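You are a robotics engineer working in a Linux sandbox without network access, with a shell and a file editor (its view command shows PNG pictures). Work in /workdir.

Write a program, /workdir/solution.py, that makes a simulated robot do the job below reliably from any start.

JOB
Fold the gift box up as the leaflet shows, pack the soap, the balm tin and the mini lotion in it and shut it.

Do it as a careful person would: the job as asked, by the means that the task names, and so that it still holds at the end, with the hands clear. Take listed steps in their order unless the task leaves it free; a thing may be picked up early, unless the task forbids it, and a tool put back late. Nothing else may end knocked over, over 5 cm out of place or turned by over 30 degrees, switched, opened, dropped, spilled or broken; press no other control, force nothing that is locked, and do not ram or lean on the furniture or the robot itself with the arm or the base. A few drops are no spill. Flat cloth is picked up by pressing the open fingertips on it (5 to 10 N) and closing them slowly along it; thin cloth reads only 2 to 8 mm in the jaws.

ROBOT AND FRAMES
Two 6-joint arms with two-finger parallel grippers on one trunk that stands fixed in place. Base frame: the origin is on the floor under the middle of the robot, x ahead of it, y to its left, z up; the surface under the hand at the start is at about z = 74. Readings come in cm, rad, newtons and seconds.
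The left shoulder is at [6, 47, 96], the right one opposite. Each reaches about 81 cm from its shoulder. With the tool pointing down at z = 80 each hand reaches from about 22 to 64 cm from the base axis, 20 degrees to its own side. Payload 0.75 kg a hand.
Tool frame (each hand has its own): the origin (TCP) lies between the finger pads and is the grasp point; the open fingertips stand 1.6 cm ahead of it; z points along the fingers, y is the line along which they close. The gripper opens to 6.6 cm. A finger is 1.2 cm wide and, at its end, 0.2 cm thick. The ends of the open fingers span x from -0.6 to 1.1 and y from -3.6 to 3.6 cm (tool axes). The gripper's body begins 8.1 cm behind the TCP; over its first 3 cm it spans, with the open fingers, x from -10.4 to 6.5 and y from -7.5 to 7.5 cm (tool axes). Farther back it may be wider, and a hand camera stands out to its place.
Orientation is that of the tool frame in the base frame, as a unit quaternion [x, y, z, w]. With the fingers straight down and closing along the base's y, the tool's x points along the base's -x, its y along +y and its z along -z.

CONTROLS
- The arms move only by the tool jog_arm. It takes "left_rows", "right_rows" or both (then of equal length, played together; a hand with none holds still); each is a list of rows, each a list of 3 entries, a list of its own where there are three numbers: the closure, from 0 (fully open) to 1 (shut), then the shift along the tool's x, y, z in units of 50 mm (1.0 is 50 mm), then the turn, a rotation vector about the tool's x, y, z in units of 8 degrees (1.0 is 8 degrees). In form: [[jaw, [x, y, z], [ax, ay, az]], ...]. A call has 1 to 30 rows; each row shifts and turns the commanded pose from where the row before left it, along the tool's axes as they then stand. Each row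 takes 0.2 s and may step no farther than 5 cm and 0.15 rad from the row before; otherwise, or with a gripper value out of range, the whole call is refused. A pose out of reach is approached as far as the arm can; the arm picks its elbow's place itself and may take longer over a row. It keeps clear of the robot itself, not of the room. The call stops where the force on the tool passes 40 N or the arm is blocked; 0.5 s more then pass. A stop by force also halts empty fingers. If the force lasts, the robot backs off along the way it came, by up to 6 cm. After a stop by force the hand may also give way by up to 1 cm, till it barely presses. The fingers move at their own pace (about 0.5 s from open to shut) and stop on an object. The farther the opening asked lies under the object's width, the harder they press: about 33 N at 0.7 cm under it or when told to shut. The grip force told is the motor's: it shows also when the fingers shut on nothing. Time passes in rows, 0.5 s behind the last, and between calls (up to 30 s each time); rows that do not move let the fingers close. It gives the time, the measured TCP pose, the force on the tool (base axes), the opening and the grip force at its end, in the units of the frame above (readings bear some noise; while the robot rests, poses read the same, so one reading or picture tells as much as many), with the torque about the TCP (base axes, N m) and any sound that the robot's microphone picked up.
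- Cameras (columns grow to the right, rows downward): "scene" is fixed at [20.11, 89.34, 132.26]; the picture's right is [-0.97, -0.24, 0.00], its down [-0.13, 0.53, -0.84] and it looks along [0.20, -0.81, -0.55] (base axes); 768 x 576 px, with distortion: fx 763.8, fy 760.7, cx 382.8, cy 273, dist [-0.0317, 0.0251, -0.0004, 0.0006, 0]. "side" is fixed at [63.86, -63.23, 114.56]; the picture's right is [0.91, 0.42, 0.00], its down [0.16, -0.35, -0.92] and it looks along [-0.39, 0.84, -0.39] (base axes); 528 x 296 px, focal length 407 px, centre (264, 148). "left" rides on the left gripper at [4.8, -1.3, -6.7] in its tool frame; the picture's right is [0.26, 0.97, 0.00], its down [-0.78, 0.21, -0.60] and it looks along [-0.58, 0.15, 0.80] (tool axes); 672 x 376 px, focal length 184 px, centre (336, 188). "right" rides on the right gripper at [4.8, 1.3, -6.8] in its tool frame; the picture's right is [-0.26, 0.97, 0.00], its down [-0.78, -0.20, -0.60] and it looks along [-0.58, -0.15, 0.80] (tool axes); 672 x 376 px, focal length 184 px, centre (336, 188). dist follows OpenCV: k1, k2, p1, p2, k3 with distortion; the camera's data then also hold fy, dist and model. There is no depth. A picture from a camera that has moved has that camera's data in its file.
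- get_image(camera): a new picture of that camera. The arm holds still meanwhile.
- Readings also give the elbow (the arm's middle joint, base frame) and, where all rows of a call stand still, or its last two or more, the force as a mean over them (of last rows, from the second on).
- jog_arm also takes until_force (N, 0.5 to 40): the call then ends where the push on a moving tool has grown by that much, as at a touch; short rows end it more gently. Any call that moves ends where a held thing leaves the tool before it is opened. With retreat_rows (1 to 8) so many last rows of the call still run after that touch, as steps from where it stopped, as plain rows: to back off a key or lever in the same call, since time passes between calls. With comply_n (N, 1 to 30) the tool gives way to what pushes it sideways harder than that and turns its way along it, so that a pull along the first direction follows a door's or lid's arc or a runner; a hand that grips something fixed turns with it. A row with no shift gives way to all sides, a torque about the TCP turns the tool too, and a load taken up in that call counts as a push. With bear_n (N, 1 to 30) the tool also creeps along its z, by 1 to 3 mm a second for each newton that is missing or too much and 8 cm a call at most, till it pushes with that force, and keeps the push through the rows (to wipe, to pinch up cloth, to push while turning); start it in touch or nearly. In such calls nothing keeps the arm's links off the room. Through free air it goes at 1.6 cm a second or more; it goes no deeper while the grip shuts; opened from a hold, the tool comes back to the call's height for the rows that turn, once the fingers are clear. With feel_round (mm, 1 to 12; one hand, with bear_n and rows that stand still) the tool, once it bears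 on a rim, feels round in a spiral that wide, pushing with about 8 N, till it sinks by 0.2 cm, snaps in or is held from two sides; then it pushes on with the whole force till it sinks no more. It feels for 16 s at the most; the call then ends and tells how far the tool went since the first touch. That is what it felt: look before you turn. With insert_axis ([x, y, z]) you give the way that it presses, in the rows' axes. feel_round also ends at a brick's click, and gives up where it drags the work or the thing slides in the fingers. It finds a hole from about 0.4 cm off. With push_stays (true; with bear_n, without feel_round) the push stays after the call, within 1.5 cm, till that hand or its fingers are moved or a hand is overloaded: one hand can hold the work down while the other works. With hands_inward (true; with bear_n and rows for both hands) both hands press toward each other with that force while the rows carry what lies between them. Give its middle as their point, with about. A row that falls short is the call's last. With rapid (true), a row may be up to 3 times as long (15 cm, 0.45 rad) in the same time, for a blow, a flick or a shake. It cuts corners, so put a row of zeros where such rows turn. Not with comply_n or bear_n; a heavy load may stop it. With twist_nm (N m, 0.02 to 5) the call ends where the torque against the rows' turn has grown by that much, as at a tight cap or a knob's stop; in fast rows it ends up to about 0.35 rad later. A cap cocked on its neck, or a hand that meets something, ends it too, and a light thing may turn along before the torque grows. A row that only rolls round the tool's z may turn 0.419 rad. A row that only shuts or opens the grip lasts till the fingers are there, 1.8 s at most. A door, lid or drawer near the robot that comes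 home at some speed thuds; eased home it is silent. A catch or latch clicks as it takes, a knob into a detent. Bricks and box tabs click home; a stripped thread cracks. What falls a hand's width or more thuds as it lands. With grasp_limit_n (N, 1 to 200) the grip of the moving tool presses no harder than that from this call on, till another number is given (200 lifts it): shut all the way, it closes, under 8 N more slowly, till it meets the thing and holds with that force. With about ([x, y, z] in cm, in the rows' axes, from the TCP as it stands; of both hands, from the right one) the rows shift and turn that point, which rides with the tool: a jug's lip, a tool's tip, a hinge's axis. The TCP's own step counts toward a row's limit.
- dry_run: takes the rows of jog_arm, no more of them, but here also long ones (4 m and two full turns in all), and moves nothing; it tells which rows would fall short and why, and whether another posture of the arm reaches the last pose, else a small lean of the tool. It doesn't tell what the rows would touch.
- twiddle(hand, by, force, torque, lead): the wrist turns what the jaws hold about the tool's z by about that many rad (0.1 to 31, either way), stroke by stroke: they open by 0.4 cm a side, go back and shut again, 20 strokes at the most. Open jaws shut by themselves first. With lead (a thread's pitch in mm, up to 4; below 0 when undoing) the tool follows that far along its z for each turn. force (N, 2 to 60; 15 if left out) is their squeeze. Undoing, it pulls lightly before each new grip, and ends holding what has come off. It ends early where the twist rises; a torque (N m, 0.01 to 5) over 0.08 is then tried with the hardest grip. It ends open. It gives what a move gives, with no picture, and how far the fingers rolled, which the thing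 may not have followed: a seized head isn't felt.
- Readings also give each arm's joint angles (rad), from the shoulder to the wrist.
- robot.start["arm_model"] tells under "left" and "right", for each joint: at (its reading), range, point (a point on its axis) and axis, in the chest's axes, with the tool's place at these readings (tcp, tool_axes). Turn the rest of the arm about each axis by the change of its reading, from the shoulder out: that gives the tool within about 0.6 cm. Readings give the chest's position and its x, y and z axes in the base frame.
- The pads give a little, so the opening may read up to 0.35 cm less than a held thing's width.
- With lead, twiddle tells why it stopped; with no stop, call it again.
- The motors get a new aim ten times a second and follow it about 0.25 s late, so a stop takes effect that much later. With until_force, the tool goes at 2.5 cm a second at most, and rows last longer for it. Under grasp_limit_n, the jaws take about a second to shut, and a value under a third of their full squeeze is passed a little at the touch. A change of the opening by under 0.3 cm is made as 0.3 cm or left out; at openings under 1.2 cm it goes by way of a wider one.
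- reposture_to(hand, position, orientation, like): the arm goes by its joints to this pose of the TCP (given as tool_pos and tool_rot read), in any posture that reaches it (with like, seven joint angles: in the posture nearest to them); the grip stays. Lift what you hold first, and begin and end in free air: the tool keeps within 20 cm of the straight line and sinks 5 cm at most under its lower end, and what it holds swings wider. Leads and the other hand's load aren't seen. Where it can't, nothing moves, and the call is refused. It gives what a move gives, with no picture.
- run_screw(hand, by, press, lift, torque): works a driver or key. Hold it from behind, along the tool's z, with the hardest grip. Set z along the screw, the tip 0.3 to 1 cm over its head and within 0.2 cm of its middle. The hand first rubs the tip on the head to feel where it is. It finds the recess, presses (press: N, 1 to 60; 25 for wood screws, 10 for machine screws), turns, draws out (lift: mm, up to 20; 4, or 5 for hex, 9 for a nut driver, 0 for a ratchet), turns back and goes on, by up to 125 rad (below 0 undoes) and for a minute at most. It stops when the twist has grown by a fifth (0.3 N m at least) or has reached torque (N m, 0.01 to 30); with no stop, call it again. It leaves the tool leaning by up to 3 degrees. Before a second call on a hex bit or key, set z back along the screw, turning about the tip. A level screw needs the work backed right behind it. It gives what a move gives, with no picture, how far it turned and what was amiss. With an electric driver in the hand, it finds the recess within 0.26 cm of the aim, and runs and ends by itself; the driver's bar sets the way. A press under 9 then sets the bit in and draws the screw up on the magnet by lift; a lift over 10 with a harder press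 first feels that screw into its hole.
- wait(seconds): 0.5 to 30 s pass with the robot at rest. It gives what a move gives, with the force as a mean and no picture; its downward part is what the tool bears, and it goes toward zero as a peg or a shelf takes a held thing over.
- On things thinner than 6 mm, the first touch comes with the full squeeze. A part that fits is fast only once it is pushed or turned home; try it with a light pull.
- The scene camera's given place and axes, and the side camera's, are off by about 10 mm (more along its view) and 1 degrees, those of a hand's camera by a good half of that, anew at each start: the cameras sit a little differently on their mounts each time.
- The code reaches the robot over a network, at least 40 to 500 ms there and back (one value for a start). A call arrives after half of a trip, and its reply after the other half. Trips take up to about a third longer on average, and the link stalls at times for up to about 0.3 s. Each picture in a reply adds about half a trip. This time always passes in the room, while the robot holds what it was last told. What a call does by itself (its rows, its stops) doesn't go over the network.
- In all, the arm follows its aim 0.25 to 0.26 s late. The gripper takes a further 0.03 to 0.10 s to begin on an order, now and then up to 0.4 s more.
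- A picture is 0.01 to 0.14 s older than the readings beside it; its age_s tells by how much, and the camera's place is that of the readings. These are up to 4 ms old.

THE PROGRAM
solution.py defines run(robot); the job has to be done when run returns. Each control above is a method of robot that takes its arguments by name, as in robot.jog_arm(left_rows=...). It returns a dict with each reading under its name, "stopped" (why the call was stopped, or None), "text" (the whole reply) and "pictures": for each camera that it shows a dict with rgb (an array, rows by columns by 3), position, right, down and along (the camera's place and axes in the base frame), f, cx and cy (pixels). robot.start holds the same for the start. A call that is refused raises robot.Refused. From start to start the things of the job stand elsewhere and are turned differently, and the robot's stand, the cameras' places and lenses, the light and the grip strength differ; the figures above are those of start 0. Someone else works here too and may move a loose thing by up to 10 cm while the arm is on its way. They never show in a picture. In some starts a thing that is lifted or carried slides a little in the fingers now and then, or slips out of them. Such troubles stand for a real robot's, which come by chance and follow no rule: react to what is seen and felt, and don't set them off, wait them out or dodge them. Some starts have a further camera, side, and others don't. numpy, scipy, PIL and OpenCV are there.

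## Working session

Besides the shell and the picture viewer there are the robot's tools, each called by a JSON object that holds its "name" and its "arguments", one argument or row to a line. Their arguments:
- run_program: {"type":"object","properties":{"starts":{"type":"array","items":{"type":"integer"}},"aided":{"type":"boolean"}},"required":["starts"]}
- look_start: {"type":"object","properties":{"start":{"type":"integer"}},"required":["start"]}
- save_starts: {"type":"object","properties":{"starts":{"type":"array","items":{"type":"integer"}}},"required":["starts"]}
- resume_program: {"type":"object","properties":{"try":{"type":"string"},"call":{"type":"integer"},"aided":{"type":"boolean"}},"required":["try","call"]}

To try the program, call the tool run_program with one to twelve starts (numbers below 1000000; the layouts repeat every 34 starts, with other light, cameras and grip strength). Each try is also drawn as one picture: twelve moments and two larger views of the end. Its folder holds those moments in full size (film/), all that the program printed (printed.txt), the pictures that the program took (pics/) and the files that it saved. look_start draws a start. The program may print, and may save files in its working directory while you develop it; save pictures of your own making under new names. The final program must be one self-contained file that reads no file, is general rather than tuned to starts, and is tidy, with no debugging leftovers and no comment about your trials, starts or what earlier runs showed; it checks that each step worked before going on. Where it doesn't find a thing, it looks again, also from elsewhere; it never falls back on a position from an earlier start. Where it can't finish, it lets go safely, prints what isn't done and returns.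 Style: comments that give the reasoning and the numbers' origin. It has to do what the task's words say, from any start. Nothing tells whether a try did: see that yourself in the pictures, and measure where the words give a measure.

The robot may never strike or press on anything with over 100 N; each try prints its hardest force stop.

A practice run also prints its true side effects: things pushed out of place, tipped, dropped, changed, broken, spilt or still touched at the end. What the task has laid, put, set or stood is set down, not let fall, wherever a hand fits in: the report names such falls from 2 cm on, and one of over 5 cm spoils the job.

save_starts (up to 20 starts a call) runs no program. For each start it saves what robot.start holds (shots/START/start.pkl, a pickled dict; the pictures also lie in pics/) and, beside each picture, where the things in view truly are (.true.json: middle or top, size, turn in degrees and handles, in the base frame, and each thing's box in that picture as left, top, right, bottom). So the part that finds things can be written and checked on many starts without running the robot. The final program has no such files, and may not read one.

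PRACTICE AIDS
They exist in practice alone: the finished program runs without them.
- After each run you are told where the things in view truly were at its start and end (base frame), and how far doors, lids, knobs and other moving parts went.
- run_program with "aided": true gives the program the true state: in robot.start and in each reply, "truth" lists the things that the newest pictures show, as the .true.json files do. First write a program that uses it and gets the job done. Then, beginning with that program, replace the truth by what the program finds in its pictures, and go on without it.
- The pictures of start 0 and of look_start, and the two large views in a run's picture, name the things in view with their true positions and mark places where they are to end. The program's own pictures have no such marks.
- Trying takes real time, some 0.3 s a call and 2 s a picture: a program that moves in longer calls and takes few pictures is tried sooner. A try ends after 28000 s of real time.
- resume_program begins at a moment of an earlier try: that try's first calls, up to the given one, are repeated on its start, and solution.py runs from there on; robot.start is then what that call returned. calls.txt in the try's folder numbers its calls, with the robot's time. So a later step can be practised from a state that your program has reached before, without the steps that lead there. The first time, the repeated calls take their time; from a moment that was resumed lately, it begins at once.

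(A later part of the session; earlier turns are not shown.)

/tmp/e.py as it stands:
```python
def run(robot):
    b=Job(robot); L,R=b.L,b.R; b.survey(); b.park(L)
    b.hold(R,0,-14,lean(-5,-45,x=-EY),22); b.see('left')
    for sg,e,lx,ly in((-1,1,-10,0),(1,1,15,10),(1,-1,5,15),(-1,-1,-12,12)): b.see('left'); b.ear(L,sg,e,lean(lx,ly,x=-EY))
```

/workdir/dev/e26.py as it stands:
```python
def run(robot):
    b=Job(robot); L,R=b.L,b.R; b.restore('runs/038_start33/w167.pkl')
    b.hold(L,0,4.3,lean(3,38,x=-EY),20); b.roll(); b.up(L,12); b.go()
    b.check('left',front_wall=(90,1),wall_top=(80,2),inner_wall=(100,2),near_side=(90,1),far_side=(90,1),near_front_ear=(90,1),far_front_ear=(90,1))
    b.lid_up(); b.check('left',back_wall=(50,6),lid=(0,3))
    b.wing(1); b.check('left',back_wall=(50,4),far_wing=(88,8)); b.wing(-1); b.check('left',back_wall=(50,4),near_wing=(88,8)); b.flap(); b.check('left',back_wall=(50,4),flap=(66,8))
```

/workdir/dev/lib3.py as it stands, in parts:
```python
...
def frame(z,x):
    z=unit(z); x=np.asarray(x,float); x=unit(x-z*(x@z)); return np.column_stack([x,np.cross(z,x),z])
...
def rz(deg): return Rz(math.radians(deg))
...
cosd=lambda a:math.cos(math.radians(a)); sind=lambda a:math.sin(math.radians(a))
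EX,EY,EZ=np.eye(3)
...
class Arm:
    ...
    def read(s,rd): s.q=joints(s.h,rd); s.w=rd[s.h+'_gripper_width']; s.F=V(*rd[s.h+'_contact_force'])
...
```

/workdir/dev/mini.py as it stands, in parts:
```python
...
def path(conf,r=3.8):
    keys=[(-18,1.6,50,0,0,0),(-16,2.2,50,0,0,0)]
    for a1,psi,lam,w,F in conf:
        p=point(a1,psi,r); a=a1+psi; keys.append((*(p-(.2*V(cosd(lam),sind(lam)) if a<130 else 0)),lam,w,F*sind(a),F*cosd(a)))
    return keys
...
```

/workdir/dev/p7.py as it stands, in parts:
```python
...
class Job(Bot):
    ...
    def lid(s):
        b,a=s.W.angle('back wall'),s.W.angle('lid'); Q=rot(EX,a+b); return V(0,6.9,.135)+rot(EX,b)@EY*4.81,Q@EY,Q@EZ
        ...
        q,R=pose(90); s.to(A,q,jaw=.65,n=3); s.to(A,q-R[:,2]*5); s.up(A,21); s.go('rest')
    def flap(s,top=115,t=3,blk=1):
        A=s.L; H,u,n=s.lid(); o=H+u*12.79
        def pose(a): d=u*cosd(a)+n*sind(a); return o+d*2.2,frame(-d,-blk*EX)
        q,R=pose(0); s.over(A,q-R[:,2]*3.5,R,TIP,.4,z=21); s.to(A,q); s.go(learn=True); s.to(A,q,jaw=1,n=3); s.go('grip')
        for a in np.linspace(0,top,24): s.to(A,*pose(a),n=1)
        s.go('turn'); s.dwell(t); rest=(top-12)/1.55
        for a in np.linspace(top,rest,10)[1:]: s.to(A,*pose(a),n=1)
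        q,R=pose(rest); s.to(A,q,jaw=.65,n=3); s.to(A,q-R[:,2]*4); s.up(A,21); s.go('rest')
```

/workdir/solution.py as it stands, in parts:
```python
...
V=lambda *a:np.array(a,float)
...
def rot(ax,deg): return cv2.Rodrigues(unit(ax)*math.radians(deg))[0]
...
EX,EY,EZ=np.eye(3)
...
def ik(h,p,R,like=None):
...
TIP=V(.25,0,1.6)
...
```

```bash
cd /workdir; cat dev/mock.py; cat dev/mk.sh dev/mk2.sh; cat dev/sim.py; cat /tmp/s1.py
```

```text
"""offline kinematic check: python3 dev/mock.py start [start..]; prints margins that are small"""
import sys,os,pickle,math,numpy as np; sys.path.insert(0,'/workdir/dev')
os.chdir('/workdir')
from geom import truth
from scipy.spatial import cKDTree
from scipy.spatial.transform import Rotation as Rot
def boxpts(x0,x1,y0,y1,h0,h1,d=1.2):
    g=[np.linspace(a,b,max(2,int(abs(b-a)/d)+2)) for a,b in((x0,x1),(y0,y1),(h0,h1))]
    P=np.stack(np.meshgrid(*g),-1).reshape(-1,3); m=np.zeros(len(P),bool)
    for i in range(3): m|=(P[:,i]==g[i][0])|(P[:,i]==g[i][-1])
    P=P[m]; P[:,2]=1.6-P[:,2]; return P
BODY=np.vstack([boxpts(-3,3.5,-7.6,7.6,9.7,13),boxpts(4.8,6.5,-2.2,2.2,8.2,10.5),boxpts(-11,-6,-2.2,2.2,11.2,16),boxpts(-3.5,3.5,-3.5,3.5,13,24)])
def cloud(w):
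    F=[(.25+sx*(.6+.315*min(h,7.3)),sy*(w/2+(.105*h if k==0 else .2+.424*h)),1.6-h) for h in np.arange(0,9.7,.8) for sx in(-1,0,1) for sy in(-1,1) for k in(0,1)]
    return np.vstack([BODY,np.clip(F,[-9,-7.6,-20],[9,7.6,9])])
src=open('solution.py').read().replace("open('log.txt','w')","open('/tmp/mocklog.txt','w')")
verbose='-v' in sys.argv
for st in [a for a in sys.argv[1:] if a[0]!='-']:
    M={}; exec(src,M); T=truth(int(st)); start=pickle.load(open(f'shots/{st}/start.pkl','rb')); start['truth']=list(T.values()); bots=[]; trace={'left':[],'right':[]}
    oi=M['Bot'].__init__; oa=M['Arm'].aim; og=M['Bot'].go
    def init(s,r): bots.append(s); oi(s,r)
    def aim(s,q):
        n=len(s.rows); oa(s,q); trace[s.h]+=[(q,s.jaw)]*(len(s.rows)-n); top[s.h]=max(top.get(s.h,0),s.qc[1])
    top={}
    def go(s,tag=None,*a,**k):
        n=max(map(len,trace.values())); m={}
        def mn(k,v): m[k]=min(m.get(k,99),v)
        for i in range(n):
            C={}
            for A in(s.L,s.R):
                t=trace[A.h]; q,j=t[min(i,len(t)-1)] if t else (A.qd,A.jaw); p,R=A.pose(q); c=C[A.h]=p+cloud(6.6*(1-j))@R.T; h=A.h[0]
                if not t: continue
                mn(h+'ext',60.6-np.linalg.norm(p-19.98*R[:,2]-M['SH'][A.h])); mn(h+'q4',math.degrees(min(q[4],2.2-q[4]))/10); mn(h+'q35',(175-math.degrees(np.abs(q[[3,5]]).max()))/5)
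                mn(h+'plat',np.maximum(c[:,0]-17,c[:,2]-83.3).min()); mn(h+'tab',c[:len(BODY),2].min()-74)
                if not getattr(s,'packing',0):
                    for n_ in('soap','balm tin','mini lotion','parts board'):
                        it=T.get(n_)
                        if it: e=np.abs((c-it['centre'])@M['rz'](it['yaw']))-np.array(it['size'])/2; mn(h+n_[:4],np.linalg.norm(np.maximum(e,0),axis=1).min()+.5)
                l=c[c[:,1]>-5]; 
                if len(l): mn(h+'leaf',((max(58,s.c[0]+18)+(l[:,2]-74)*.7-l[:,0])*.82).min())
            dd=cKDTree(C['left']).query(C['right'])[0]
            if dd.min()<m.get('gg',99): where=(f'{i}/{n}',((C['right'][dd.argmin()]-s.c)@s.B).round())
            mn('gg',dd.min())
        for t in trace.values(): t.clear()
        for h in top: m[h[0]+'q1']=70-math.degrees(top[h])
        top.clear()
        bad={k:round(float(v),1) for k,v in m.items() if v<(2 if not verbose else 4)}
        if bad: print(st,s.calls,tag,bad,*(where if 'gg' in bad else ()))
        og(s,tag,*a,**k)
    def see(s,name,*a):
        s.W.share=1; s.adopt(); return 200
    def find(w,cam):
        b=T['gift box']; w.moved(1,1,b['centre'],b['yaw']); return True
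    M['Bot'].see=see; M['World'].find_blank=find; M['World'].fit=lambda *a:200; M['Bot'].__init__=init; M['Arm'].aim=aim; M['Bot'].go=go
    class Robot:
        def jog_arm(r,**k):
            b=bots[0]; d=dict(start); d['stopped']=None; d['text']=''; d['t']=0
            for A in(b.L,b.R):
                p,R=M['fk'](A.h,A.qd); q=A.qd*M['SG'][A.h]
                d[A.h+'_joint angles']=[q[0],q[1],0,*q[2:]]; d[A.h+'_tool_pos']=p; d[A.h+'_tool_rot']=Rot.from_matrix(R).as_quat(); d[A.h+'_gripper_width']=6.6*(1-A.jaw)
            if hasattr(b,'c'): T['gift box']['centre']=list(b.c); T['gift box']['yaw']=math.degrees(math.atan2(b.B[1,0],b.B[0,0]))
            return d
        def get_image(r,camera): return {'pictures':start['pictures']}
        def wait(r,**k): return r.jog_arm()
    r=Robot(); r.start=start
    try: M['run'](r)
    except Exception as e:
        import traceback; print(st,'EXC',e,[f.name+':'+str(f.lineno) for f in traceback.extract_tb(e.__traceback__)][1:4])
#!/bin/bash
# mk.sh exp.py : build solution.py from the dev library and an experiment
cd /workdir; python3 - "$@" <<'EOP'
import sys,re,base64,pickle,numpy as np
s=open('dev/lib3.py').read().replace('#KIN',open('dev/kin.py').read()).replace('#VIS',open('dev/vis.py').read())+''.join(open(f).read() for f in sys.argv[1:])
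for p in re.findall(r"restore\('([^']+)'\)",s):
    s=s.replace("pickle.load(open(path,'rb'))","pickle.loads(__import__('base64').b64decode(%r))"%base64.b64encode(open(p,'rb').read()).decode())
open('solution.py','w').write(s)
EOP
#!/bin/bash
# mk2.sh lib exp x y yaw : mock with the box put there
cd /workdir; dev/mk.sh $1 $2; sed -i "s/\(b.restore('[^']*')\)/\1; b.W.moved(1,1,V($3,$4),$5); b.adopt()/" solution.py; python3 dev/mock.py 33 $6; rm -f w*.pkl; dev/mk.sh $1 $2
"""My own stand-in for the robot and the card, built from measured numbers. usage: Sim(start).  """
import sys,os,math,pickle,numpy as np,mujoco,cv2
from scipy.spatial.transform import Rotation as Rot
V=lambda *a:np.array(a,float)
exec(open('/workdir/dev/kin.py').read())
HALF=V(.0028,.013,.007,.0045,.003,.0055); STIFF=V(88,250,220,50,80,15)
def sag(q): return V(0,-.023-.028*(math.sin(q[1]+A1)-.6),-.0065,0,-.003,0)
T=.135
def mir(p): return p+[(-x,y) for x,y in p[::-1]]
PAN={'base':(None,None,None,0,mir([(8.65,-6.9),(8.65,6.9)]))}
for n,g in(('right',1),('left',-1)):
    m=lambda p:[(g*x,y) for x,y in p]
    PAN[n+' side']=('base',(g*8.65,0),(0,-g),13.1,m([(8.65,-6.57),(13.41,-6.57),(13.41,6.57),(8.65,6.57)]))
    PAN[n+' front ear']=(n+' side',(g*11,-6.57),(-1,0),4.4,m([(8.9,-6.57),(13.25,-6.57),(13.2,-10.7),(12.3,-12.4),(8.9,-12.4)]))
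    PAN[n+' back ear']=(n+' side',(g*11,6.57),(1,0),4.4,m([(8.9,6.57),(13.25,6.57),(13.1,10),(12,11.95),(8.9,11.95)]))
PAN['front wall']=('base',(0,-6.9),(-1,0),17,mir([(8.6,-6.9),(8.6,-11.72)]))
PAN['wall top']=('front wall',(0,-11.72),(-1,0),17,mir([(8.4,-11.72),(8.4,-12.4)]))
PAN['inner wall']=('wall top',(0,-12.4),(-1,0),16.6,mir([(8.3,-12.4),(8.0,-16.9)]))
PAN['back wall']=('base',(0,6.9),(1,0),17,mir([(8.5,6.9),(8.5,11.71)]))
PAN['lid']=('back wall',(0,11.71),(1,0),16.3,mir([(8.17,11.71),(8.17,24.5)]))
for n,g in(('right',1),('left',-1)):
    PAN[n+' lid wing']=('lid',(g*8.17,18),(0,-g),11.7,[(g*x,y) for x,y in[(8.17,12.36),(9.3,12.7),(10.2,13.55),(11.17,14.88),(12.1,16.7),(12.1,22.27),(8.17,23.65)]])
PAN['lid flap']=('lid',(0,24.5),(1,0),14.8,mir([(7.66,24.5),(6.46,28.34)]))
S=lambda v:' '.join(f'{x:.6f}' for x in np.ravel(v))
ITEMS={'soap':(7.5,4.8,2.2),'balm tin':(4.9,4.9,2.0),'mini lotion':(3.8,10.1,2.2)}
def xml(mu=(1.0,.45)):
    meshes=[]
    def mesh(n,P): meshes.append(f'<mesh name="{n}" vertex="{S(np.array(P)/100)}"/>')
    def body(n):
        par,o,ax,ln,poly=PAN[n]; mesh(n,[(x,y,z) for x,y in poly for z in(-T,T)])
        j='<freejoint name="base"/>' if par is None else f'<joint name="{n}" pos="{S(V(*o,0)/100)}" axis="{ax[0]} {ax[1]} 0" stiffness="{.0155*ln}" damping="{.0155*ln*.04}" frictionloss="{.0155*ln*.035}" armature="1e-4" solreffriction=".004 1" solimpfriction=".99 .999 .001"/>'
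        return f'<body name="{n}">{j}<geom name="{n}" type="mesh" mesh="{n}" density="200" friction="{mu[1]}"/>'+''.join(body(k) for k in PAN if PAN[k][0]==n)+'</body>'
    for g in(-1,1): mesh(f'f{g}',[(.25+sx*(.6+.315*h),g*y,1.6-h) for h in(0,7.3) for sx in(-1,1) for y in(.105*h,.2+.424*h)])
    def arm(h):
        J=lambda i,ax:f'<joint name="{h}{i}" axis="{ax}" frictionloss="{HALF[i]*STIFF[i]}" damping="{STIFF[i]*.08}" armature="{STIFF[i]*.001}" solreffriction=".004 1" solimpfriction=".99 .999 .001"/><inertial pos="0 0 0" mass=".2" diaginertia=".001 .001 .001"/>'
        bx=lambda n,x0,x1,y,h0,h1:f'<geom name="{h} {n}" type="box" pos="{(x0+x1)/200} 0 {(1.6-(h0+h1)/2)/100}" size="{(x1-x0)/200} {y/100} {(h1-h0)/200}" mass=".01"/>'
        fing=''.join(f'<body gravcomp="1"><joint name="{h}f{g}" type="slide" axis="0 {g} 0" damping="150" armature="1" range="0 .033"/><geom name="{h} finger{g}" type="mesh" mesh="f{g}" mass=".02" friction="{mu[0]}"/></body>' for g in(-1,1))
        q=Rot.from_matrix(R0).as_quat()
        return (f'<body gravcomp="1" pos="{S(SH[h]/100)}">{J(0,"0 0 1")}<body gravcomp="1">{J(1,"0 1 0")}<body gravcomp="1" pos=".06 0 .3" euler="0 -90 0">{J(2,"0 1 0")}<body gravcomp="1" pos=".3 0 0">{J(3,"1 0 0")}<body gravcomp="1">{J(4,"0 1 0")}<body gravcomp="1">{J(5,"1 0 0")}'
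          f'<body gravcomp="1" name="{h} tool" pos="{L3/100} 0 0" quat="{q[3]} {S(q[:3])}">{bx("rail",-3,3.5,7.6,9.7,13)}{bx("cam",4.8,6.5,2.2,8.2,10.5)}{bx("block",-11,-6,2.2,11.2,16)}{fing}'+'</body>'*7)
    items=''.join(f'<body name="{n}"><freejoint name="{n}"/><geom name="{n}" mass=".06" friction=".5" '+(f'type="cylinder" size="{d[0]/200} {d[2]/200}"' if 'tin' in n else f'type="box" size="{S(V(*d)/200)}"')+'/></body>' for n,d in ITEMS.items())
    w=body('base')+arm('left')+arm('right')+items
    act=''.join(f'<position name="{h}{i}" joint="{h}{i}" kp="{STIFF[i]}"/>' for h in('left','right') for i in range(6))+''.join(f'<position joint="{h}f{g}" kp="9400" forcerange="-33 33"/>' for h in('left','right') for g in(-1,1))
    eq=''.join(f'<joint joint1="{h}f1" joint2="{h}f-1" solref=".004 1"/>' for h in('left','right'))
    return f'<mujoco><option timestep=".002" integrator="implicitfast" cone="elliptic" impratio="10"><flag multiccd="enable"/></option><default><geom solref=".004 1" solimp=".99 .999 .001"/></default><asset>{"".join(meshes)}</asset><worldbody><geom name="table" type="plane" pos="0 0 .74" size="2 2 1" friction="{mu[1]}"/>{w}</worldbody><actuator>{act}</actuator><equality>{eq}</equality></mujoco>'
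class Sim:
    def __init__(s,pose=(40,21,-5),folds={},err=0,seed=0,mu=(1.0,.45),items=None):
        s.m=m=mujoco.MjModel.from_xml_string(xml(mu)); s.d=d=mujoco.MjData(m); rng=np.random.default_rng(seed)
        d.qpos[:7]=[pose[0]/100,pose[1]/100,.74+T/100,math.cos(math.radians(pose[2]/2)),0,0,math.sin(math.radians(pose[2]/2))]
        s.H=[n for n in PAN if n!='base']; s.hi=np.array([m.joint(n).qposadr[0] for n in s.H])
        s.hj=np.array([m.joint(n).id for n in s.H]); s.My=np.array([.012*PAN[n][3] for n in s.H]); s.live=np.ones(len(s.H),bool)
        for n,v in folds.items(): i=m.joint(n).qposadr[0]; d.qpos[i]=m.qpos_spring[i]=math.radians(v)
        for k,n in enumerate(ITEMS):
            x,y,a=items[n] if items else (41+9*k,-20,100 if k<2 else 10); i=m.joint(n).qposadr[0]; d.qpos[i:i+7]=[x/100,y/100,.7428+ITEMS[n][2]/200,math.cos(math.radians(a/2)),0,0,math.sin(math.radians(a/2))]
        s.A={}
        for k,h in enumerate(('left','right')):
            q=ik(h,V(35,25 if k==0 else -15,99),np.diag([-1.,1,-1])); i=m.joint(h+'0').qposadr[0]; d.qpos[i:i+6]=q; d.qpos[i+6:i+8]=.033
            s.A[h]=dict(i=i,k=k,qc=q+sag(q),aim=q+sag(q),jaw=0.,off=rng.normal(0,err,3))
            m.body_pos[m.joint(h+'0').bodyid[0]]+=s.A[h]['off']/100
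        s.latched=False
        if folds.get('inner wall',0)>=90: s.latch()
        s.film=[]; s.hits={}; s.run(.4); s.start=s.reply(); s.rec=False
    def run(s,t,goal=None):
        m,d=s.m,s.d; n=int(round(t/.02)); a0={h:A['qc'].copy() for h,A in s.A.items()}
        for i in range(1,n+1):
            for h,A in s.A.items():
                if goal and h in goal: A['qc']=a0[h]+(goal[h]-a0[h])*i/n
                A['aim']+=(A['qc']-A['aim'])*.15; d.ctrl[6*A['k']:6*A['k']+6]=A['aim']-sag(d.qpos[A['i']:A['i']+6]); d.ctrl[12+2*A['k']:14+2*A['k']]=.033*(1-A['jaw'])-(.004 if A['jaw']>=1 else 0)
            mujoco.mj_step(m,d,10); s.crease()
            if not s.latched and d.qpos[m.joint('front wall').qposadr[0]]>1.3:
                b=d.body('inner wall'); p=(b.xpos+b.xmat.reshape(3,3)@V(0,-.169,0)-d.body('base').xpos)@d.body('base').xmat.reshape(3,3)*100
                if p[1]<-6.0 and p[2]<.6: s.latch()
    def crease(s):
        m,d=s.m,s.d; th=d.qpos[s.hi]; e=.21; p=np.minimum(np.maximum(m.qpos_spring[s.hi],np.minimum((th-e)/1.58,th-e)),th+e); k=s.My/np.where(th>p,e+.58*np.maximum(p,0),e)
        m.qpos_spring[s.hi[s.live]]=p[s.live]; m.jnt_stiffness[s.hj[s.live]]=k[s.live]
    def latch(s):
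        s.latched=True
        for n in('front wall','wall top','inner wall'):
            s.live[s.H.index(n)]=False
            j=s.m.joint(n); j.stiffness[:]=6; j.damping[:]=.05; s.m.qpos_spring[j.qposadr[0]]=math.pi/2
    def reply(s,text=''):
        d=s.d; r={'t':round(d.time,1),'stopped':None,'text':text+('click' if s.latched and not getattr(s,'told',0) else '')}; s.told=s.latched
        for h,A in s.A.items():
            q=d.qpos[A['i']:A['i']+6].copy(); p,R,J=fk(h,q,True); u=q*SG[h]; J[:3]/=100
            r.update({h+'_joint angles':[u[0],u[1],0,*u[2:]],h+'_tool_pos':p,h+'_tool_rot':Rot.from_matrix(R).as_quat(),h+'_gripper_width':100*d.qpos[A['i']+6:A['i']+8].sum(),h+'_contact_force':-np.linalg.solve(J.T,d.actuator_force[6*A['k']:6*A['k']+6])[:3]})
        def pose(n,name):
            b=d.body(n); R=b.xmat.reshape(3,3); return dict(name=name,centre=list(b.xpos*100),yaw=round(math.degrees(math.atan2(R[1,0],R[0,0])),1),tilt=round(math.degrees(math.acos(min(1,R[2,2])))))
        r['truth']=[pose('base','gift box')]+[pose(n,n) for n in ITEMS]+[dict(name='gift box '+n,now=math.degrees(d.qpos[i])) for n,i in zip(s.H,s.hi)]
        return r
    def contacts(s):
        out={}; f=np.zeros(6)
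        for i,c in enumerate(s.d.contact):
            a,b=s.m.geom(c.geom1).name,s.m.geom(c.geom2).name; mujoco.mj_contactForce(s.m,s.d,i,f); out[a+'/'+b]=out.get(a+'/'+b,0)+f[0]
        return ' '.join(f'{k}:{v:.0f}' for k,v in out.items() if v>.9 and k.count('finger')<2 and not(k.startswith('table/') and k[6:] in PAN))
    def jog_arm(s,left_rows=None,right_rows=None,**kw):
        rows={h:r for h,r in(('left',left_rows),('right',right_rows)) if r}
        for i in range(len(next(iter(rows.values())))):
            goal={}
            for h,r in rows.items():
                A=s.A[h]; p,R=fk(h,A['qc']); A['jaw']=r[i][0]; q=ik(h,p+R@V(*r[i][1])*5,R@Rot.from_rotvec(V(*r[i][2])*math.radians(8)).as_matrix(),A['qc'])
                if q is None: return s.reply(h+' hand out of reach')
                goal[h]=q
            s.run(.2,goal)
        s.run(.7); return s.reply()
    def wait(s,seconds): s.run(seconds); return s.reply()
    def get_image(s,camera): return dict(pictures={camera:None},truth=s.reply()['truth'])
    def draw(s,az,el,label='',size=(400,330),scale=13,at=(0,0,5)):
        m,d=s.m,s.d; b=d.body('base'); B=b.xmat.reshape(3,3); yaw=math.atan2(B[1,0],B[0,0]); B=Rz(yaw); a,e=math.radians(az),math.radians(el)
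        fw=-V(math.cos(e)*math.cos(a),math.cos(e)*math.sin(a),math.sin(e)); rt=V(-math.sin(a),math.cos(a),0); M=np.column_stack([rt,np.cross(fw,rt),fw]); im=np.full((size[1],size[0],3),255,np.uint8); L=[]
        px=lambda P:(((P-V(b.xpos[0],b.xpos[1],.74))*100@B-at)@M)
        for g in range(1,m.ngeom):
            if m.geom_type[g]==7: k=m.geom_dataid[g]; P=m.mesh_vert[m.mesh_vertadr[k]:m.mesh_vertadr[k]+m.mesh_vertnum[k]]
            else: z=m.geom_size[g] if m.geom_type[g]==6 else m.geom_size[g][[0,0,1]]; P=np.array([[x,y,w] for x in(-1,1) for y in(-1,1) for w in(-1,1)])*z
            Q=px(d.geom_xpos[g]+P@d.geom_xmat[g].reshape(3,3).T); n=m.geom(g).name
            L.append((Q[:,2].mean(),Q,((60,60,220) if 'ear' not in n and 'wing' not in n else (0,150,255)) if n in PAN else (0,160,0) if n in ITEMS else (200,120,40) if n.startswith('left') else (110,110,110)))
        for _,Q,c in sorted(L,key=lambda t:-t[0]):
            h=cv2.convexHull(((Q[:,:2]*scale+V(*size)/2)*8).astype(np.int32)); o=im.copy(); cv2.fillConvexPoly(o,h,c,cv2.LINE_AA,3); im=cv2.addWeighted(im,.65,o,.35,0); cv2.polylines(im,[h],True,c,1,cv2.LINE_AA,3)
        cv2.putText(im,label,(3,14),0,.5,(0,0,0),1); return im
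def folds(**k):
    names={''.join(w[0] for w in n.replace('left','near').replace('right','far').replace('lid wing','wing').replace('lid flap','flap').split()):n for n in PAN if n!='base'}; names['fw']='front wall'; names['gw']='right lid wing'
    return {names[a]:v for a,v in k.items()}
def play(sim,src=None,shots=(),view=((0,0),),cols=4,quiet=False,**dk):
    M={}; exec((src or open('/workdir/solution.py').read()).replace("open('log.txt','w')","open('/tmp/simlog.txt','w')"),M); ims=[]; old=M['Bot'].show
    def show(b,arms,tag):
        old(b,arms,tag); c=sim.contacts()
        if c: M['log']('      ',c.replace('left f','Lf').replace('right f','Rf').replace('Lfront','near front').replace('Rfront','far front').replace('finger','F').replace('Lfinger','L').replace('left side','ns').replace('right side','fs'))
        if shots=='all' or tag in shots: ims.extend(sim.draw(*v,f'#{b.calls} {tag}',**dk) for v in view)
    def see(b,name=None,*a):
        b.upd(sim.reply()); t=b.T['gift box']; W=b.W; W.x[36:38]=t['centre'][:2]; W.x[41]=math.radians(t['yaw']); W.share=1; W.seen=np.full(15,20); W.tuning=False
        for k,n in enumerate(M['HINGES']): W.x[42+k]=b.T[n]['now']
        b.adopt(); return 200
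    M['Bot'].show=show; M['Bot'].see=M['Bot'].survey=M['Bot'].restore=see
    try: res=M['run'](sim)
    except Exception as e:
        import traceback; res=None; M['log']('EXC',e,[f.name+':'+str(f.lineno) for f in traceback.extract_tb(e.__traceback__)][1:4])
    if not quiet: print(open('/tmp/simlog.txt').read(),end='')
    if ims:
        ims+=[ims[0]*0+255]*(-len(ims)%cols); cv2.imwrite('/workdir/pics/s.png',np.vstack([np.hstack(ims[i:i+cols]) for i in range(0,len(ims),cols)]))
    return res
import sys; sys.path.insert(0,'/workdir/dev')
from sim import *
e=(86,170); play(Sim((41,21,-1),folds(fs=(81,160),ns=(81,160),ffe=e,nfe=e,fbe=e,nbe=e),mu=(.4,.4)),shots=('tilt','flap','K1','K4','K6','K8','K10','up'),view=((0,0),),at=(0,-2,7),scale=10)
```

View /workdir/pics/leaf.png

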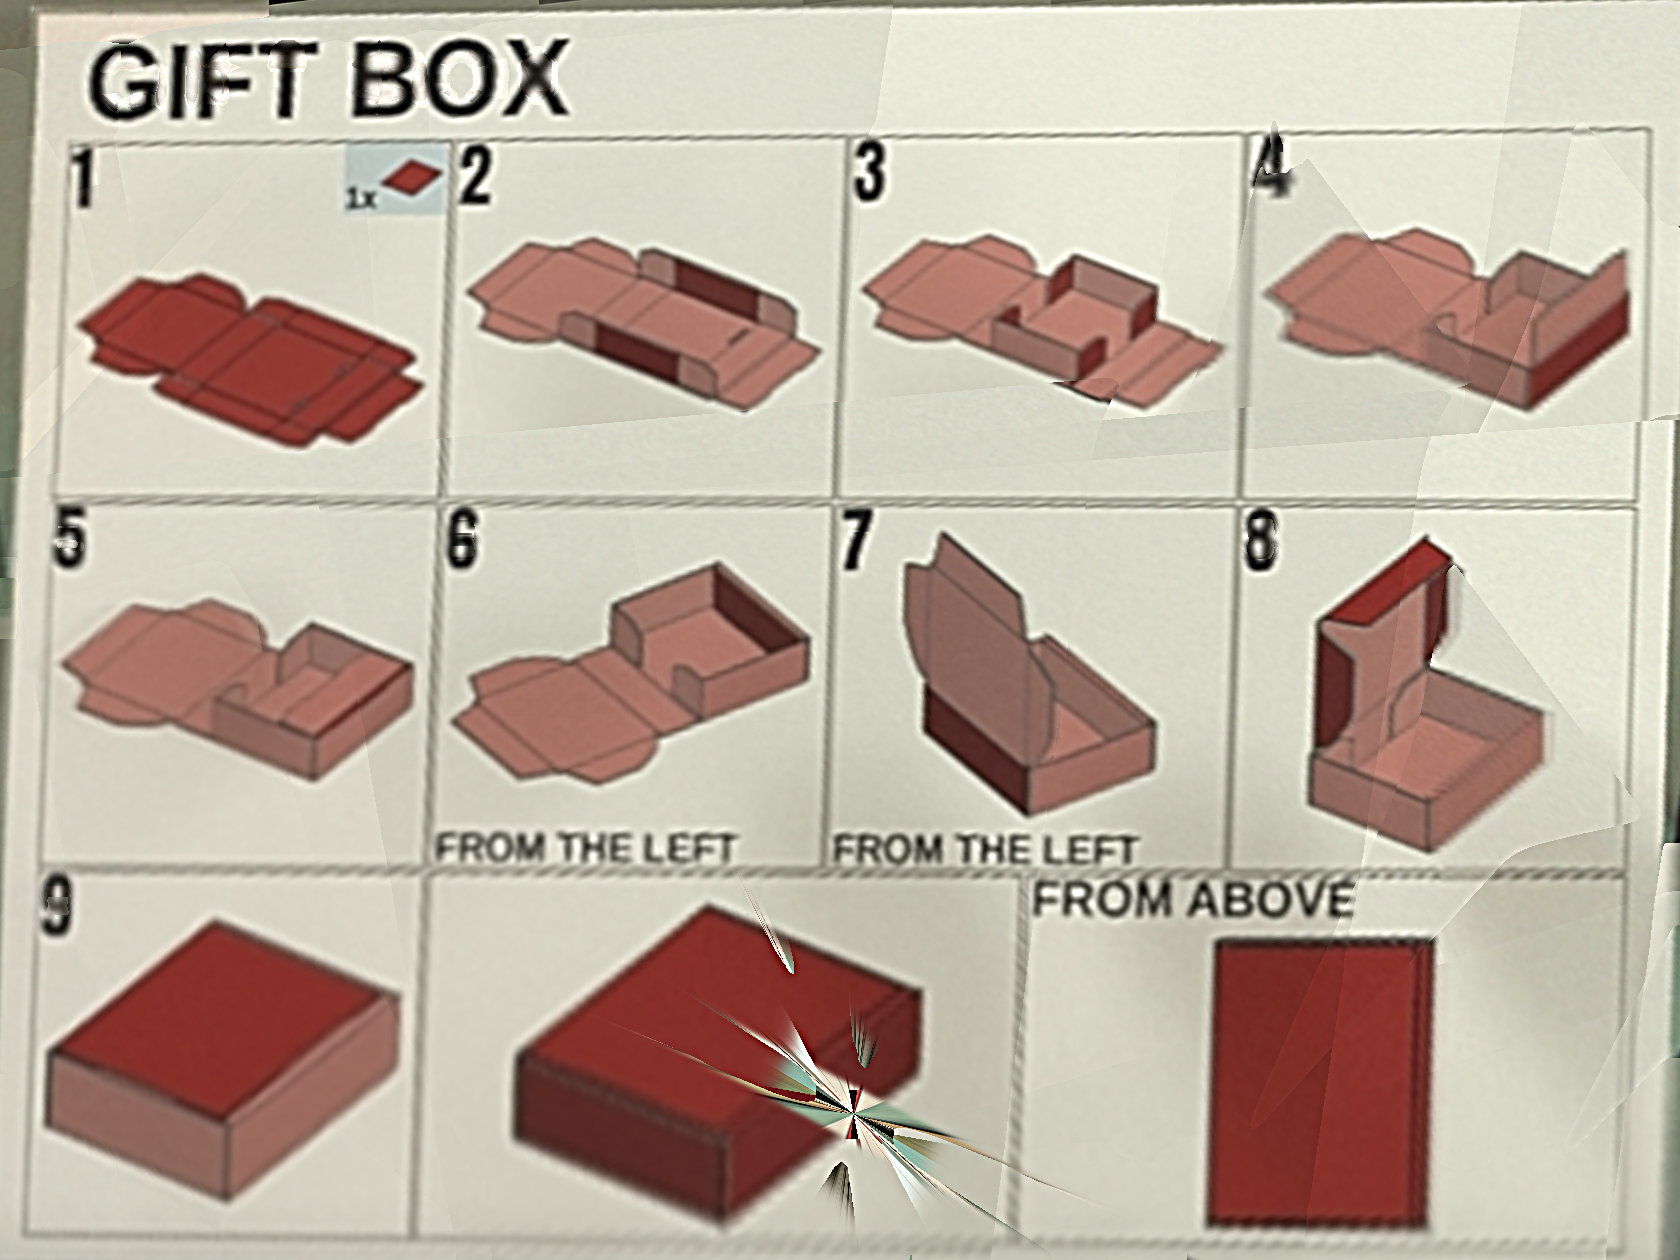

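```bash
cd /workdir; python3 - <<'E'
s=open('dev/p7.py').read()
s=s.replace("""    def flap(s,top=115,t=3,blk=1):
        A=s.L; H,u,n=s.lid(); o=H+u*12.79
        def pose(a): d=u*cosd(a)+n*sind(a); return o+d*2.2,frame(-d,-blk*EX)""","""    def flap(s,top=115,t=3,blk=1,k=45,x=-4.5):
        A=s.L; H,u,n=s.lid(); o=H+u*12.79+EX*x
        def pose(a): d=u*cosd(a)+n*sind(a); return o+d*2.3,frame(-d*cosd(k)+EX*sind(k),-blk*EX)""")
open('dev/p7.py','w').write(s)
E
for a in "1 30 1" "1 45 -1" "-1 45 -1" "-1 30 -1" "1 60 -1"; do set -- $a; sed "s/b.flap()/b.flap(blk=$1,k=$2)/; s/b.wing(-1)/b.wing(-1,blk=$3)/" dev/e26.py > /tmp/e.py; echo "== $a"; dev/mk2.sh dev/p7.py /tmp/e.py 39 12 0 | tail -n +2; done
```

```text
== 1 30 1
33 181 K10 {'rext': 1.2, 'gg': 1.6} 8/9 [-2.  2. 11.]
33 182 lam5 {'rext': 1.9}
33 183 lam-5 {'rext': 1.6}
33 185 lam-5 {'rext': 1.6}
33 187 lam-6 {'rext': 1.3, 'gg': 1.9, 'rq1': 0.2} 4/5 [-2.  2. 11.]
33 196 None {'lq4': 1.9}
33 203 None {'lq35': -0.0}
33 209 turn {'lq4': 1.1, 'lq35': 1.8}
33 216 turn {'lq4': 1.5, 'gg': 0.2} 23/24 [-13.  -5.  20.]
33 218 rest {'gg': 0.1} 0/15 [-13.  -5.  20.]
== 1 45 -1
33 181 K10 {'rext': 1.2, 'gg': 1.6} 8/9 [-2.  2. 11.]
33 182 lam5 {'rext': 1.9}
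33 183 lam-5 {'rext': 1.6}
33 185 lam-5 {'rext': 1.6}
33 187 lam-6 {'rext': 1.3, 'gg': 1.9, 'rq1': 0.2} 4/5 [-2.  2. 11.]
33 196 None {'lq4': 1.9}
33 207 turn {'lq4': 1.1}
33 210 None {'lq4': 1.2}
33 211 None {'lq4': 1.8}
33 214 turn {'lq4': 1.2, 'lq35': 0.9, 'gg': 0.9} 23/24 [-8. -4. 18.]
33 216 rest {'gg': 1.3} 0/16 [-8. -4. 19.]
== -1 45 -1
33 181 K10 {'rext': 1.2, 'gg': 1.6} 8/9 [-2.  2. 11.]
33 182 lam5 {'rext': 1.9}
33 183 lam-5 {'rext': 1.6}
33 185 lam-5 {'rext': 1.6}
33 187 lam-6 {'rext': 1.3, 'gg': 1.9, 'rq1': 0.2} 4/5 [-2.  2. 11.]
33 196 None {'lq4': 1.9}
33 207 turn {'lq4': 1.1}
33 210 None {'lq4': 1.0}
33 211 None {'lq4': 1.8}
33 214 turn {'lq4': 1.4, 'lq35': 0.5}
== -1 30 -1
33 181 K10 {'rext': 1.2, 'gg': 1.6} 8/9 [-2.  2. 11.]
33 182 lam5 {'rext': 1.9}
33 183 lam-5 {'rext': 1.6}
33 185 lam-5 {'rext': 1.6}
33 187 lam-6 {'rext': 1.3, 'gg': 1.9, 'rq1': 0.2} 4/5 [-2.  2. 11.]
33 196 None {'lq4': 1.9}
33 207 turn {'lq4': 1.1}
33 214 turn {'lq4': 1.4, 'lq35': -0.9, 'gg': 0.2} 21/24 [-14.  -5.  22.]
33 216 rest {'gg': 0.4} 0/15 [-13.  -4.  21.]
== 1 60 -1
33 181 K10 {'rext': 1.2, 'gg': 1.6} 8/9 [-2.  2. 11.]
33 182 lam5 {'rext': 1.9}
33 183 lam-5 {'rext': 1.6}
33 185 lam-5 {'rext': 1.6}
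33 187 lam-6 {'rext': 1.3, 'gg': 1.9, 'rq1': 0.2} 4/5 [-2.  2. 11.]
33 196 None {'lq4': 1.9}
33 207 turn {'lq4': 1.1}
33 210 None {'lq35': -0.5}
33 216 turn {'lq35': -0.3}
```

```bash
cd /workdir; cat > /tmp/k1.py <<'E'
import sys; sys.path.insert(0,'/workdir/dev')
src=open('/workdir/solution.py').read().replace("open('log.txt','w')","open('/tmp/l.txt','w')"); exec(src)
np.set_printoptions(precision=0)
c=V(39,12,74)
def Q(h,q,R,B=np.eye(3),P=TIP):
    R=B@R; r=ik(h,c+B@q-R@P,R); return None if r is None else np.degrees(r)
def lid(b): Qm=rot(EX,b); return V(0,6.9,.135)+Qm@EY*4.81,Qm@EY,Qm@EZ
H,u,n=lid(50)
for k,x,blk in((0,3,1),(0,3,-1),(-20,4.5,1),(-20,4.5,-1),(20,0,1),(20,0,-1)):
    print('flap',k,x,blk)
    for a in(0,40,80,115):
        d=u*cosd(a)+n*sind(a); print('  ',a,Q('left',H+u*12.79+EX*x+d*.8,frame(-d*cosd(k)+EX*sind(k),-blk*EX)))
for sg in(1,-1):
  for k,blk in((24,1),(24,-1),(45,1),(45,-1)):
    print('wing',sg,k,blk)
    for a in(0,50,100,150):
        d=sg*EX*cosd(a)+n*sind(a); print('  ',a,Q('left',H+u*9.3+sg*EX*8.17+d*2.8,frame(-u*cosd(k)-d*sind(k),-blk*d)))
E
python3 /tmp/k1.py
```

```text
flap 0 3 1
   0 [ -4.  14. 115. -48.  59.  25.]
   40 [-25.  14. 103.  -0.  63. -25.]
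   80 [-41.  32.  85.  29.  92. -47.]
   115 [-47.  53.  70.  48. 117. -49.]
flap 0 3 -1
   0 [  -4.   13.  116.  -49.   59. -154.]
   40 [-25.  14. 104.  -0.  63. 155.]
   80 [-41.  31.  86.  29.  91. 132.]
   115 [-47.  52.  71.  48. 117. 130.]
flap -20 4.5 1
   0 [ -4.  29.  93. -39.  83.  17.]
   40 [-20.  30.  81.  -7.  88. -19.]
   80 [-34.  46.  61.  20. 112. -40.]
   115 [-39.  66.  42.  44. 136. -42.]
flap -20 4.5 -1
   0 [  -4.   28.   94.  -39.   83. -163.]
   40 [-21.  29.  82.  -7.  88. 161.]
   80 [-34.  45.  63.  19. 112. 139.]
   115 [-40.  66.  44.  43. 136. 137.]
flap 20 0 1
   0 [ -7.  -0. 138. -72.  36.  45.]
   40 [-33.   0. 124.  17.  39. -45.]
   80 [-50.  20. 107.  42.  76. -62.]
   115 [-55.  41.  94.  55. 102. -59.]
flap 20 0 -1
   0 [  -7.   -1.  139.  -73.   35. -134.]
   40 [-33.  -0. 125.  17.  39. 134.]
   80 [-50.  20. 108.  42.  75. 118.]
   115 [-56.  41.  95.  54. 102. 120.]
wing 1 24 1
   0 [ -7.  47.  67. -39.  91.  10.]
   50 [-15.  36.  75. -24.  80.  47.]
   100 [-21.  20.  99. -17.  52.  87.]
   150 [-19.  10. 124. -47.  23. 163.]
wing 1 24 -1
   0 [  -7.   46.   69.  -39.   91. -169.]
   50 [ -15.   36.   76.  -24.   79. -133.]
   100 [-21.  20. 100. -18.  52. -92.]
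   150 [-19.  10. 123. -47.  24. -17.]
wing 1 45 1
   0 [ -9.  71.  25. -42. 124.  -3.]
   50 [-21.  51.  49. -12. 105.  39.]
   100 [-31.  24.  92.   9.  61.  62.]
   150 [-33.   8. 130.  74.  11.  33.]
wing 1 45 -1
   0 [ -9.  69.  30. -41. 123. 179.]
   50 [ -20.   49.   51.  -12.  104. -141.]
   100 [ -31.   23.   93.    9.   61. -117.]
   150 [ -32.    8.  130.   72.   10. -144.]
wing -1 24 1
   0 [ -26.  -10.  163. -124.   25.  -97.]
   50 [-38. -11. 145. -18.  22. 102.]
   100 [-30.   2. 125. -21.  50.  65.]
   150 [-17.  16. 115. -34.  68.  38.]
wing -1 24 -1
   0 [ -25.  -10.  162. -121.   25.   81.]
   50 [-36. -11. 145. -19.  22. -75.]
   100 [ -29.    2.  126.  -22.   50. -114.]
   150 [ -17.   15.  116.  -34.   67. -141.]
wing -1 45 1
   0 [-55.  -0. 170. 155.  48. -45.]
   50 [-57.  -7. 141.  39.  34.  33.]
   100 [-40.  10. 113.  -1.  65.  44.]
   150 [-22.  28.  98. -24.  88.  30.]
wing -1 45 -1
   0 [-53.  -1. 169. 157.  46. 136.]
   50 [ -56.   -7.  141.   39.   34. -146.]
   100 [ -39.   10.  114.   -1.   65. -136.]
   150 [ -22.   27.   99.  -23.   88. -150.]
```

```bash
cd /workdir; python3 - <<'E'
import pickle,numpy as np
s=pickle.load(open('shots/33/start.pkl','rb'))
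for h in('left','right'):
    m=s['arm_model'][h]
    js=m['joints'] if isinstance(m,dict) and 'joints' in m else m
    print(h,[np.degrees(j['range']).round().tolist() for j in js])
E
cat > /tmp/k2.py <<'E'
exec(open('/tmp/k1.py').read().split("H,u,n=lid(50)")[0])
H,u,n=lid(50)
for cx,yaw in((39,0),(44,0),(44,-15),(44,15)):
  c=V(cx,12,74); B=rz(yaw); print('box',cx,yaw,'R',Q('right',V(-5,-6.56,2.8),rot(EY,-35)@frame(-EZ,-EX),B))
  for sg in(1,-1):
    for k in(10,24):
      r=np.array([Q('left',H+u*9.3+sg*EX*8.17+d*2.8,frame(-u*cosd(k)-d*sind(k),-d),B) for d in[sg*EX*cosd(a)+n*sind(a) for a in range(0,151,10)]])
      print('  wing',sg,k,'q2',r[:,2].max().round(),'q3',r[:,3].min().round(),r[:,3].max().round(),'q4',r[:,4].min().round(),r[:,4].max().round(),'q5',r[[0,5,10,15],5])
E
python3 /tmp/k2.py
```

```text
box 39 0 R [ 73.  55.  62. -40.  59.  93.]
  wing 1 10 q2 116.0 q3 -51.0 -35.0 q4 42.0 72.0 q5 [ 16.  57. 106. 171.]
  wing 1 24 q2 124.0 q3 -47.0 -17.0 q4 23.0 91.0 q5 [ 10.  47.  87. 163.]
  wing -1 10 q2 154.0 q3 -79.0 -42.0 q4 31.0 55.0 q5 [-132.  146.   89.   49.]
  wing -1 24 q2 163.0 q3 -124.0 -16.0 q4 10.0 68.0 q5 [-97. 102.  65.  38.]
box 44 0 R [ 68.  59.  54. -38.  59.  86.]
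  wing 1 10 q2 104.0 q3 -47.0 -33.0 q4 46.0 79.0 q5 [ 10.  54. 104. 167.]
  wing 1 24 q2 113.0 q3 -42.0 -17.0 q4 28.0 101.0 q5 [  3.  44.  87. 160.]
  wing -1 10 q2 144.0 q3 -73.0 -40.0 q4 35.0 59.0 q5 [-134.  147.   89.   47.]
  wing -1 24 q2 154.0 q3 -112.0 -18.0 q4 15.0 72.0 q5 [-103.  113.   68.   37.]
box 44 -15 R [ 71.  76.  20. -35.  83.  90.]Traceback (most recent call last):
  File "<stdin>", line 6, in <module>
TypeError: string indices must be integers, not 'str'
Traceback (most recent call last):
  File "/tmp/k2.py", line 7, in <module>
    r=np.array([Q('left',H+u*9.3+sg*EX*8.17+d*2.8,frame(-u*cosd(k)-d*sind(k),-d),B) for d in[sg*EX*cosd(a)+n*sind(a) for a in range(0,151,10)]])
ValueError: setting an array element with a sequence. The requested array has an inhomogeneous shape after 1 dimensions. The detected shape was (16,) + inhomogeneous part.
```

```bash
cd /workdir; python3 - <<'E'
import pickle,numpy as np
s=pickle.load(open('shots/33/start.pkl','rb'))
print(str(s['arm_model'])[:1500])
E
```

```text
{'left': {'at': [0.9252, 0.38415, 0.0, 1.25786, 0.00192, 1.52245, 0.91944], 'range': [[-3.05433, 3.05433], [-1.81514, 1.22173], [0.0, 0.0], [0.03491, 3.10669], [-3.05433, 3.05433], [-1.8326, 2.19911], [-3.05433, 3.05433]], 'point': [[6.0, 47.0, -4.8], [6.0, 47.0, 0.0], [6.0, 47.0, 0.0], [16.09, 33.61, 25.58], [28.09, 17.68, 24.16], [34.09, 9.71, 23.45], [33.93, 9.89, 12.98]], 'axis': [[0.0, 0.0, -1.0], [0.7987, 0.6017, 0.0], [0.0, 0.0, 0.0], [0.7987, 0.6017, 0.0], [-0.6002, 0.7967, 0.0711], [0.7986, 0.6018, -0.0019], [0.0152, -0.0171, 0.9997]], 'slides': [False, False, False, False, False, False, False], 'tcp': [33.8, 10.05, 3.48], 'tool_axes': [[-0.9999, 0.0047, 0.0145], [0.0049, 0.9998, 0.017], [-0.0144, 0.0171, -0.9998]]}, 'right': {'at': [0.88767, 0.18745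, 0.0, 1.37445, 0.00157, 1.60082, 0.88279], 'range': [[-3.05433, 3.05433], [-1.81514, 1.22173], [0.0, 0.0], [0.03491, 3.10669], [-3.05433, 3.05433], [-1.8326, 2.19911], [-3.05433, 3.05433]], 'point': [[6.0, -47.0, -4.81], [6.0, -47.0, 0.0], [6.0, -47.0, 0.0], [13.22, -38.12, 28.36], [25.84, -22.61, 28.54], [32.16, -14.86, 28.63], [32.0, -15.02, 18.16]], 'axis': [[0.0, 0.0, 1.0], [-0.7757, 0.6312, 0.0], [0.0, 0.0, 0.0], [-0.7757, 0.6312, 0.0], [0.6311, 0.7756, 0.0089], [-0.7757, 0.6311, 0.0015], [-0.0145, -0.0155, -0.9998]], 'slides': [False, False, False, False, False, False, False], 'tcp': [31.87, -15.16, 8.66], 'tool_axes': [[-0.9999, -0.0041, 0.0138], [-0.0043, 0.9999, -0.0154], [-0.0137, -0.0155, -0.9998]]}}
```

```bash
cd /workdir; grep -n -i -E "pinc|squee|shut|close" runs/021_*/log.txt runs/031_*/log.txt | cut -c1-220 | head -20; grep -h -o -E "(ffe|nfe|fbe|nbe)=[0-9]+" runs/0*/log.txt | sort -t= -k2 -n | uniq -c | tail -22; cat runs/040_start33/printed.txt | tail -30
```

```text
runs/021_start33/log.txt:40:#106 pinch l -8.7,2.9,2.8 e 0.3,-0.3,0.4 F -0,1,-3 w1.0 | 0.2,0.0,0.3 fs=68 
runs/021_start33/log.txt:45:#113 pinch l 9.0,3.3,2.4 e 0.0,0.1,-0.0 F 3,-1,-1 w1.2 | 0.2,-0.1,0.4 T1 fbe=168 fs=75 
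runs/021_start33/log.txt:50:#120 pinch l 9.3,-3.1,2.7 e 0.3,0.1,0.3 F 0,0,2 w1.1 | -0.0,-0.1,-0.1 fbe=89 ffe=172 fs=74 ['stopped in row 6 (left hand): the held thing left the tool; the commanded pose is now the measured 
runs/021_start33/log.txt:55:#127 pinch l -8.9,-3.1,2.5 e 0.1,0.1,0.1 F 1,-2,-2 w1.0 | -0.0,0.0,0.0 fbe=89 ffe=93 fs=63 
runs/031_start33/log.txt:21:#102 pinch l -8.8,3.1,2.6 e 0.2,-0.1,0.2 F 0,-0,-2 w1.3 | 0.2,0.0,0.4 fs=70 nbe=167 ns=73 
runs/031_start33/log.txt:26:#109 pinch l 8.6,2.3,2.4 e -0.4,-0.9,-0.0 F 2,-1,0 w1.5 | 0.0,0.1,0.5 T1 fbe=167 fs=77 nbe=89 ns=65 
runs/031_start33/log.txt:31:#116 pinch l 9.9,-3.1,3.0 e 0.9,0.1,0.6 F -3,3,9 w1.7 | -1.0,0.0,3.3 fbe=91 ffe=172 fs=57 nbe=89 ns=65 
runs/031_start33/log.txt:36:#123 pinch l -9.0,-3.2,2.6 e 0.0,0.0,0.2 F 1,-3,0 w1.5 | 0.2,-0.0,-1.2 fbe=91 ffe=92 fs=57 nbe=89 nfe=168 ns=73 
      1 fbe=135
      2 fbe=137
      1 fbe=138
      1 fbe=140
      1 nbe=141
      1 nfe=142
      1 nbe=143
      1 ffe=147
      2 ffe=148
      2 ffe=149
      2 nbe=149
      2 fbe=150
      1 nfe=150
      1 nfe=151
      1 ffe=153
      2 fbe=167
      1 nbe=167
      3 fbe=168
      1 nbe=168
      1 nfe=168
      1 ffe=170
      3 ffe=172
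```

```bash
cd /workdir; cat > /tmp/k2.py <<'E'
exec(open('/tmp/k1.py').read().split("H,u,n=lid(50)")[0])
res=[]
for cx in(39,43,47):
 for cy in(12,15):
  for yaw in(-10,0,10,20,30):
   for b in(45,52,62):
    H,u,n=lid(b); c=V(cx,cy,74); B=rz(yaw); r=Q('right',V(-4,-6.56,2.8),rot(EY,-38)@frame(-EZ,-EX),B)
    if r is None or r[1]>64: continue
    out=[]
    for sg in(1,-1):
      k=35; l=[Q('left',H+u*9.6+sg*EX*8.17+d*2.9,frame(-u*cosd(k)-d*sind(k),-d),B) for d in[sg*EX*cosd(a)+n*sind(a) for a in range(0,151,10)]]
      if any(x is None for x in l): out+=[-9,0,0,0]; continue
      l=np.array(l); out+=[min(l[:,4].min()-10,126-l[:,4].max(),(70-l[:,1].max())*2),l[:,4].min(),l[:,4].max(),l[:,1].max()]
    res.append([cx,cy,yaw,b,r[1]]+out)
res=np.array(res)
for key in(res[:,5],res[:,9],np.minimum(res[:,5],res[:,9])): print(res[np.argsort(-key)[:5]])
E
python3 /tmp/k2.py
```

```text
[[39. 12. 30. 62. 47. 34. 44. 81. 27. 42. 52. 69. 13.]
 [43. 12. 30. 62. 50. 33. 43. 86. 34. 38. 48. 72. 18.]
 [47. 12. 30. 62. 53. 33. 43. 92. 42. 34. 44. 75. 23.]
 [39. 15. 30. 62. 51. 31. 41. 81. 26. 41. 51. 67.  9.]
 [43. 15. 30. 62. 55. 30. 40. 86. 33. 37. 47. 71. 15.]]
[[39. 12. 30. 62. 47. 34. 44. 81. 27. 42. 52. 69. 13.]
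 [39. 15. 30. 62. 51. 31. 41. 81. 26. 41. 51. 67.  9.]
 [39. 12. 30. 52. 47. 21. 31. 74. 26. 40. 50. 56.  7.]
 [39. 15. 30. 52. 51. 18. 28. 76. 26. 38. 48. 58.  5.]
 [43. 12. 30. 62. 50. 33. 43. 86. 34. 38. 48. 72. 18.]]
[[39. 12. 30. 62. 47. 34. 44. 81. 27. 42. 52. 69. 13.]
 [43. 12. 30. 62. 50. 33. 43. 86. 34. 38. 48. 72. 18.]
 [47. 12. 30. 62. 53. 33. 43. 92. 42. 34. 44. 75. 23.]
 [39. 15. 30. 62. 51. 31. 41. 81. 26. 41. 51. 67.  9.]
 [43. 15. 30. 62. 55. 30. 40. 86. 33. 37. 47. 71. 15.]]
```

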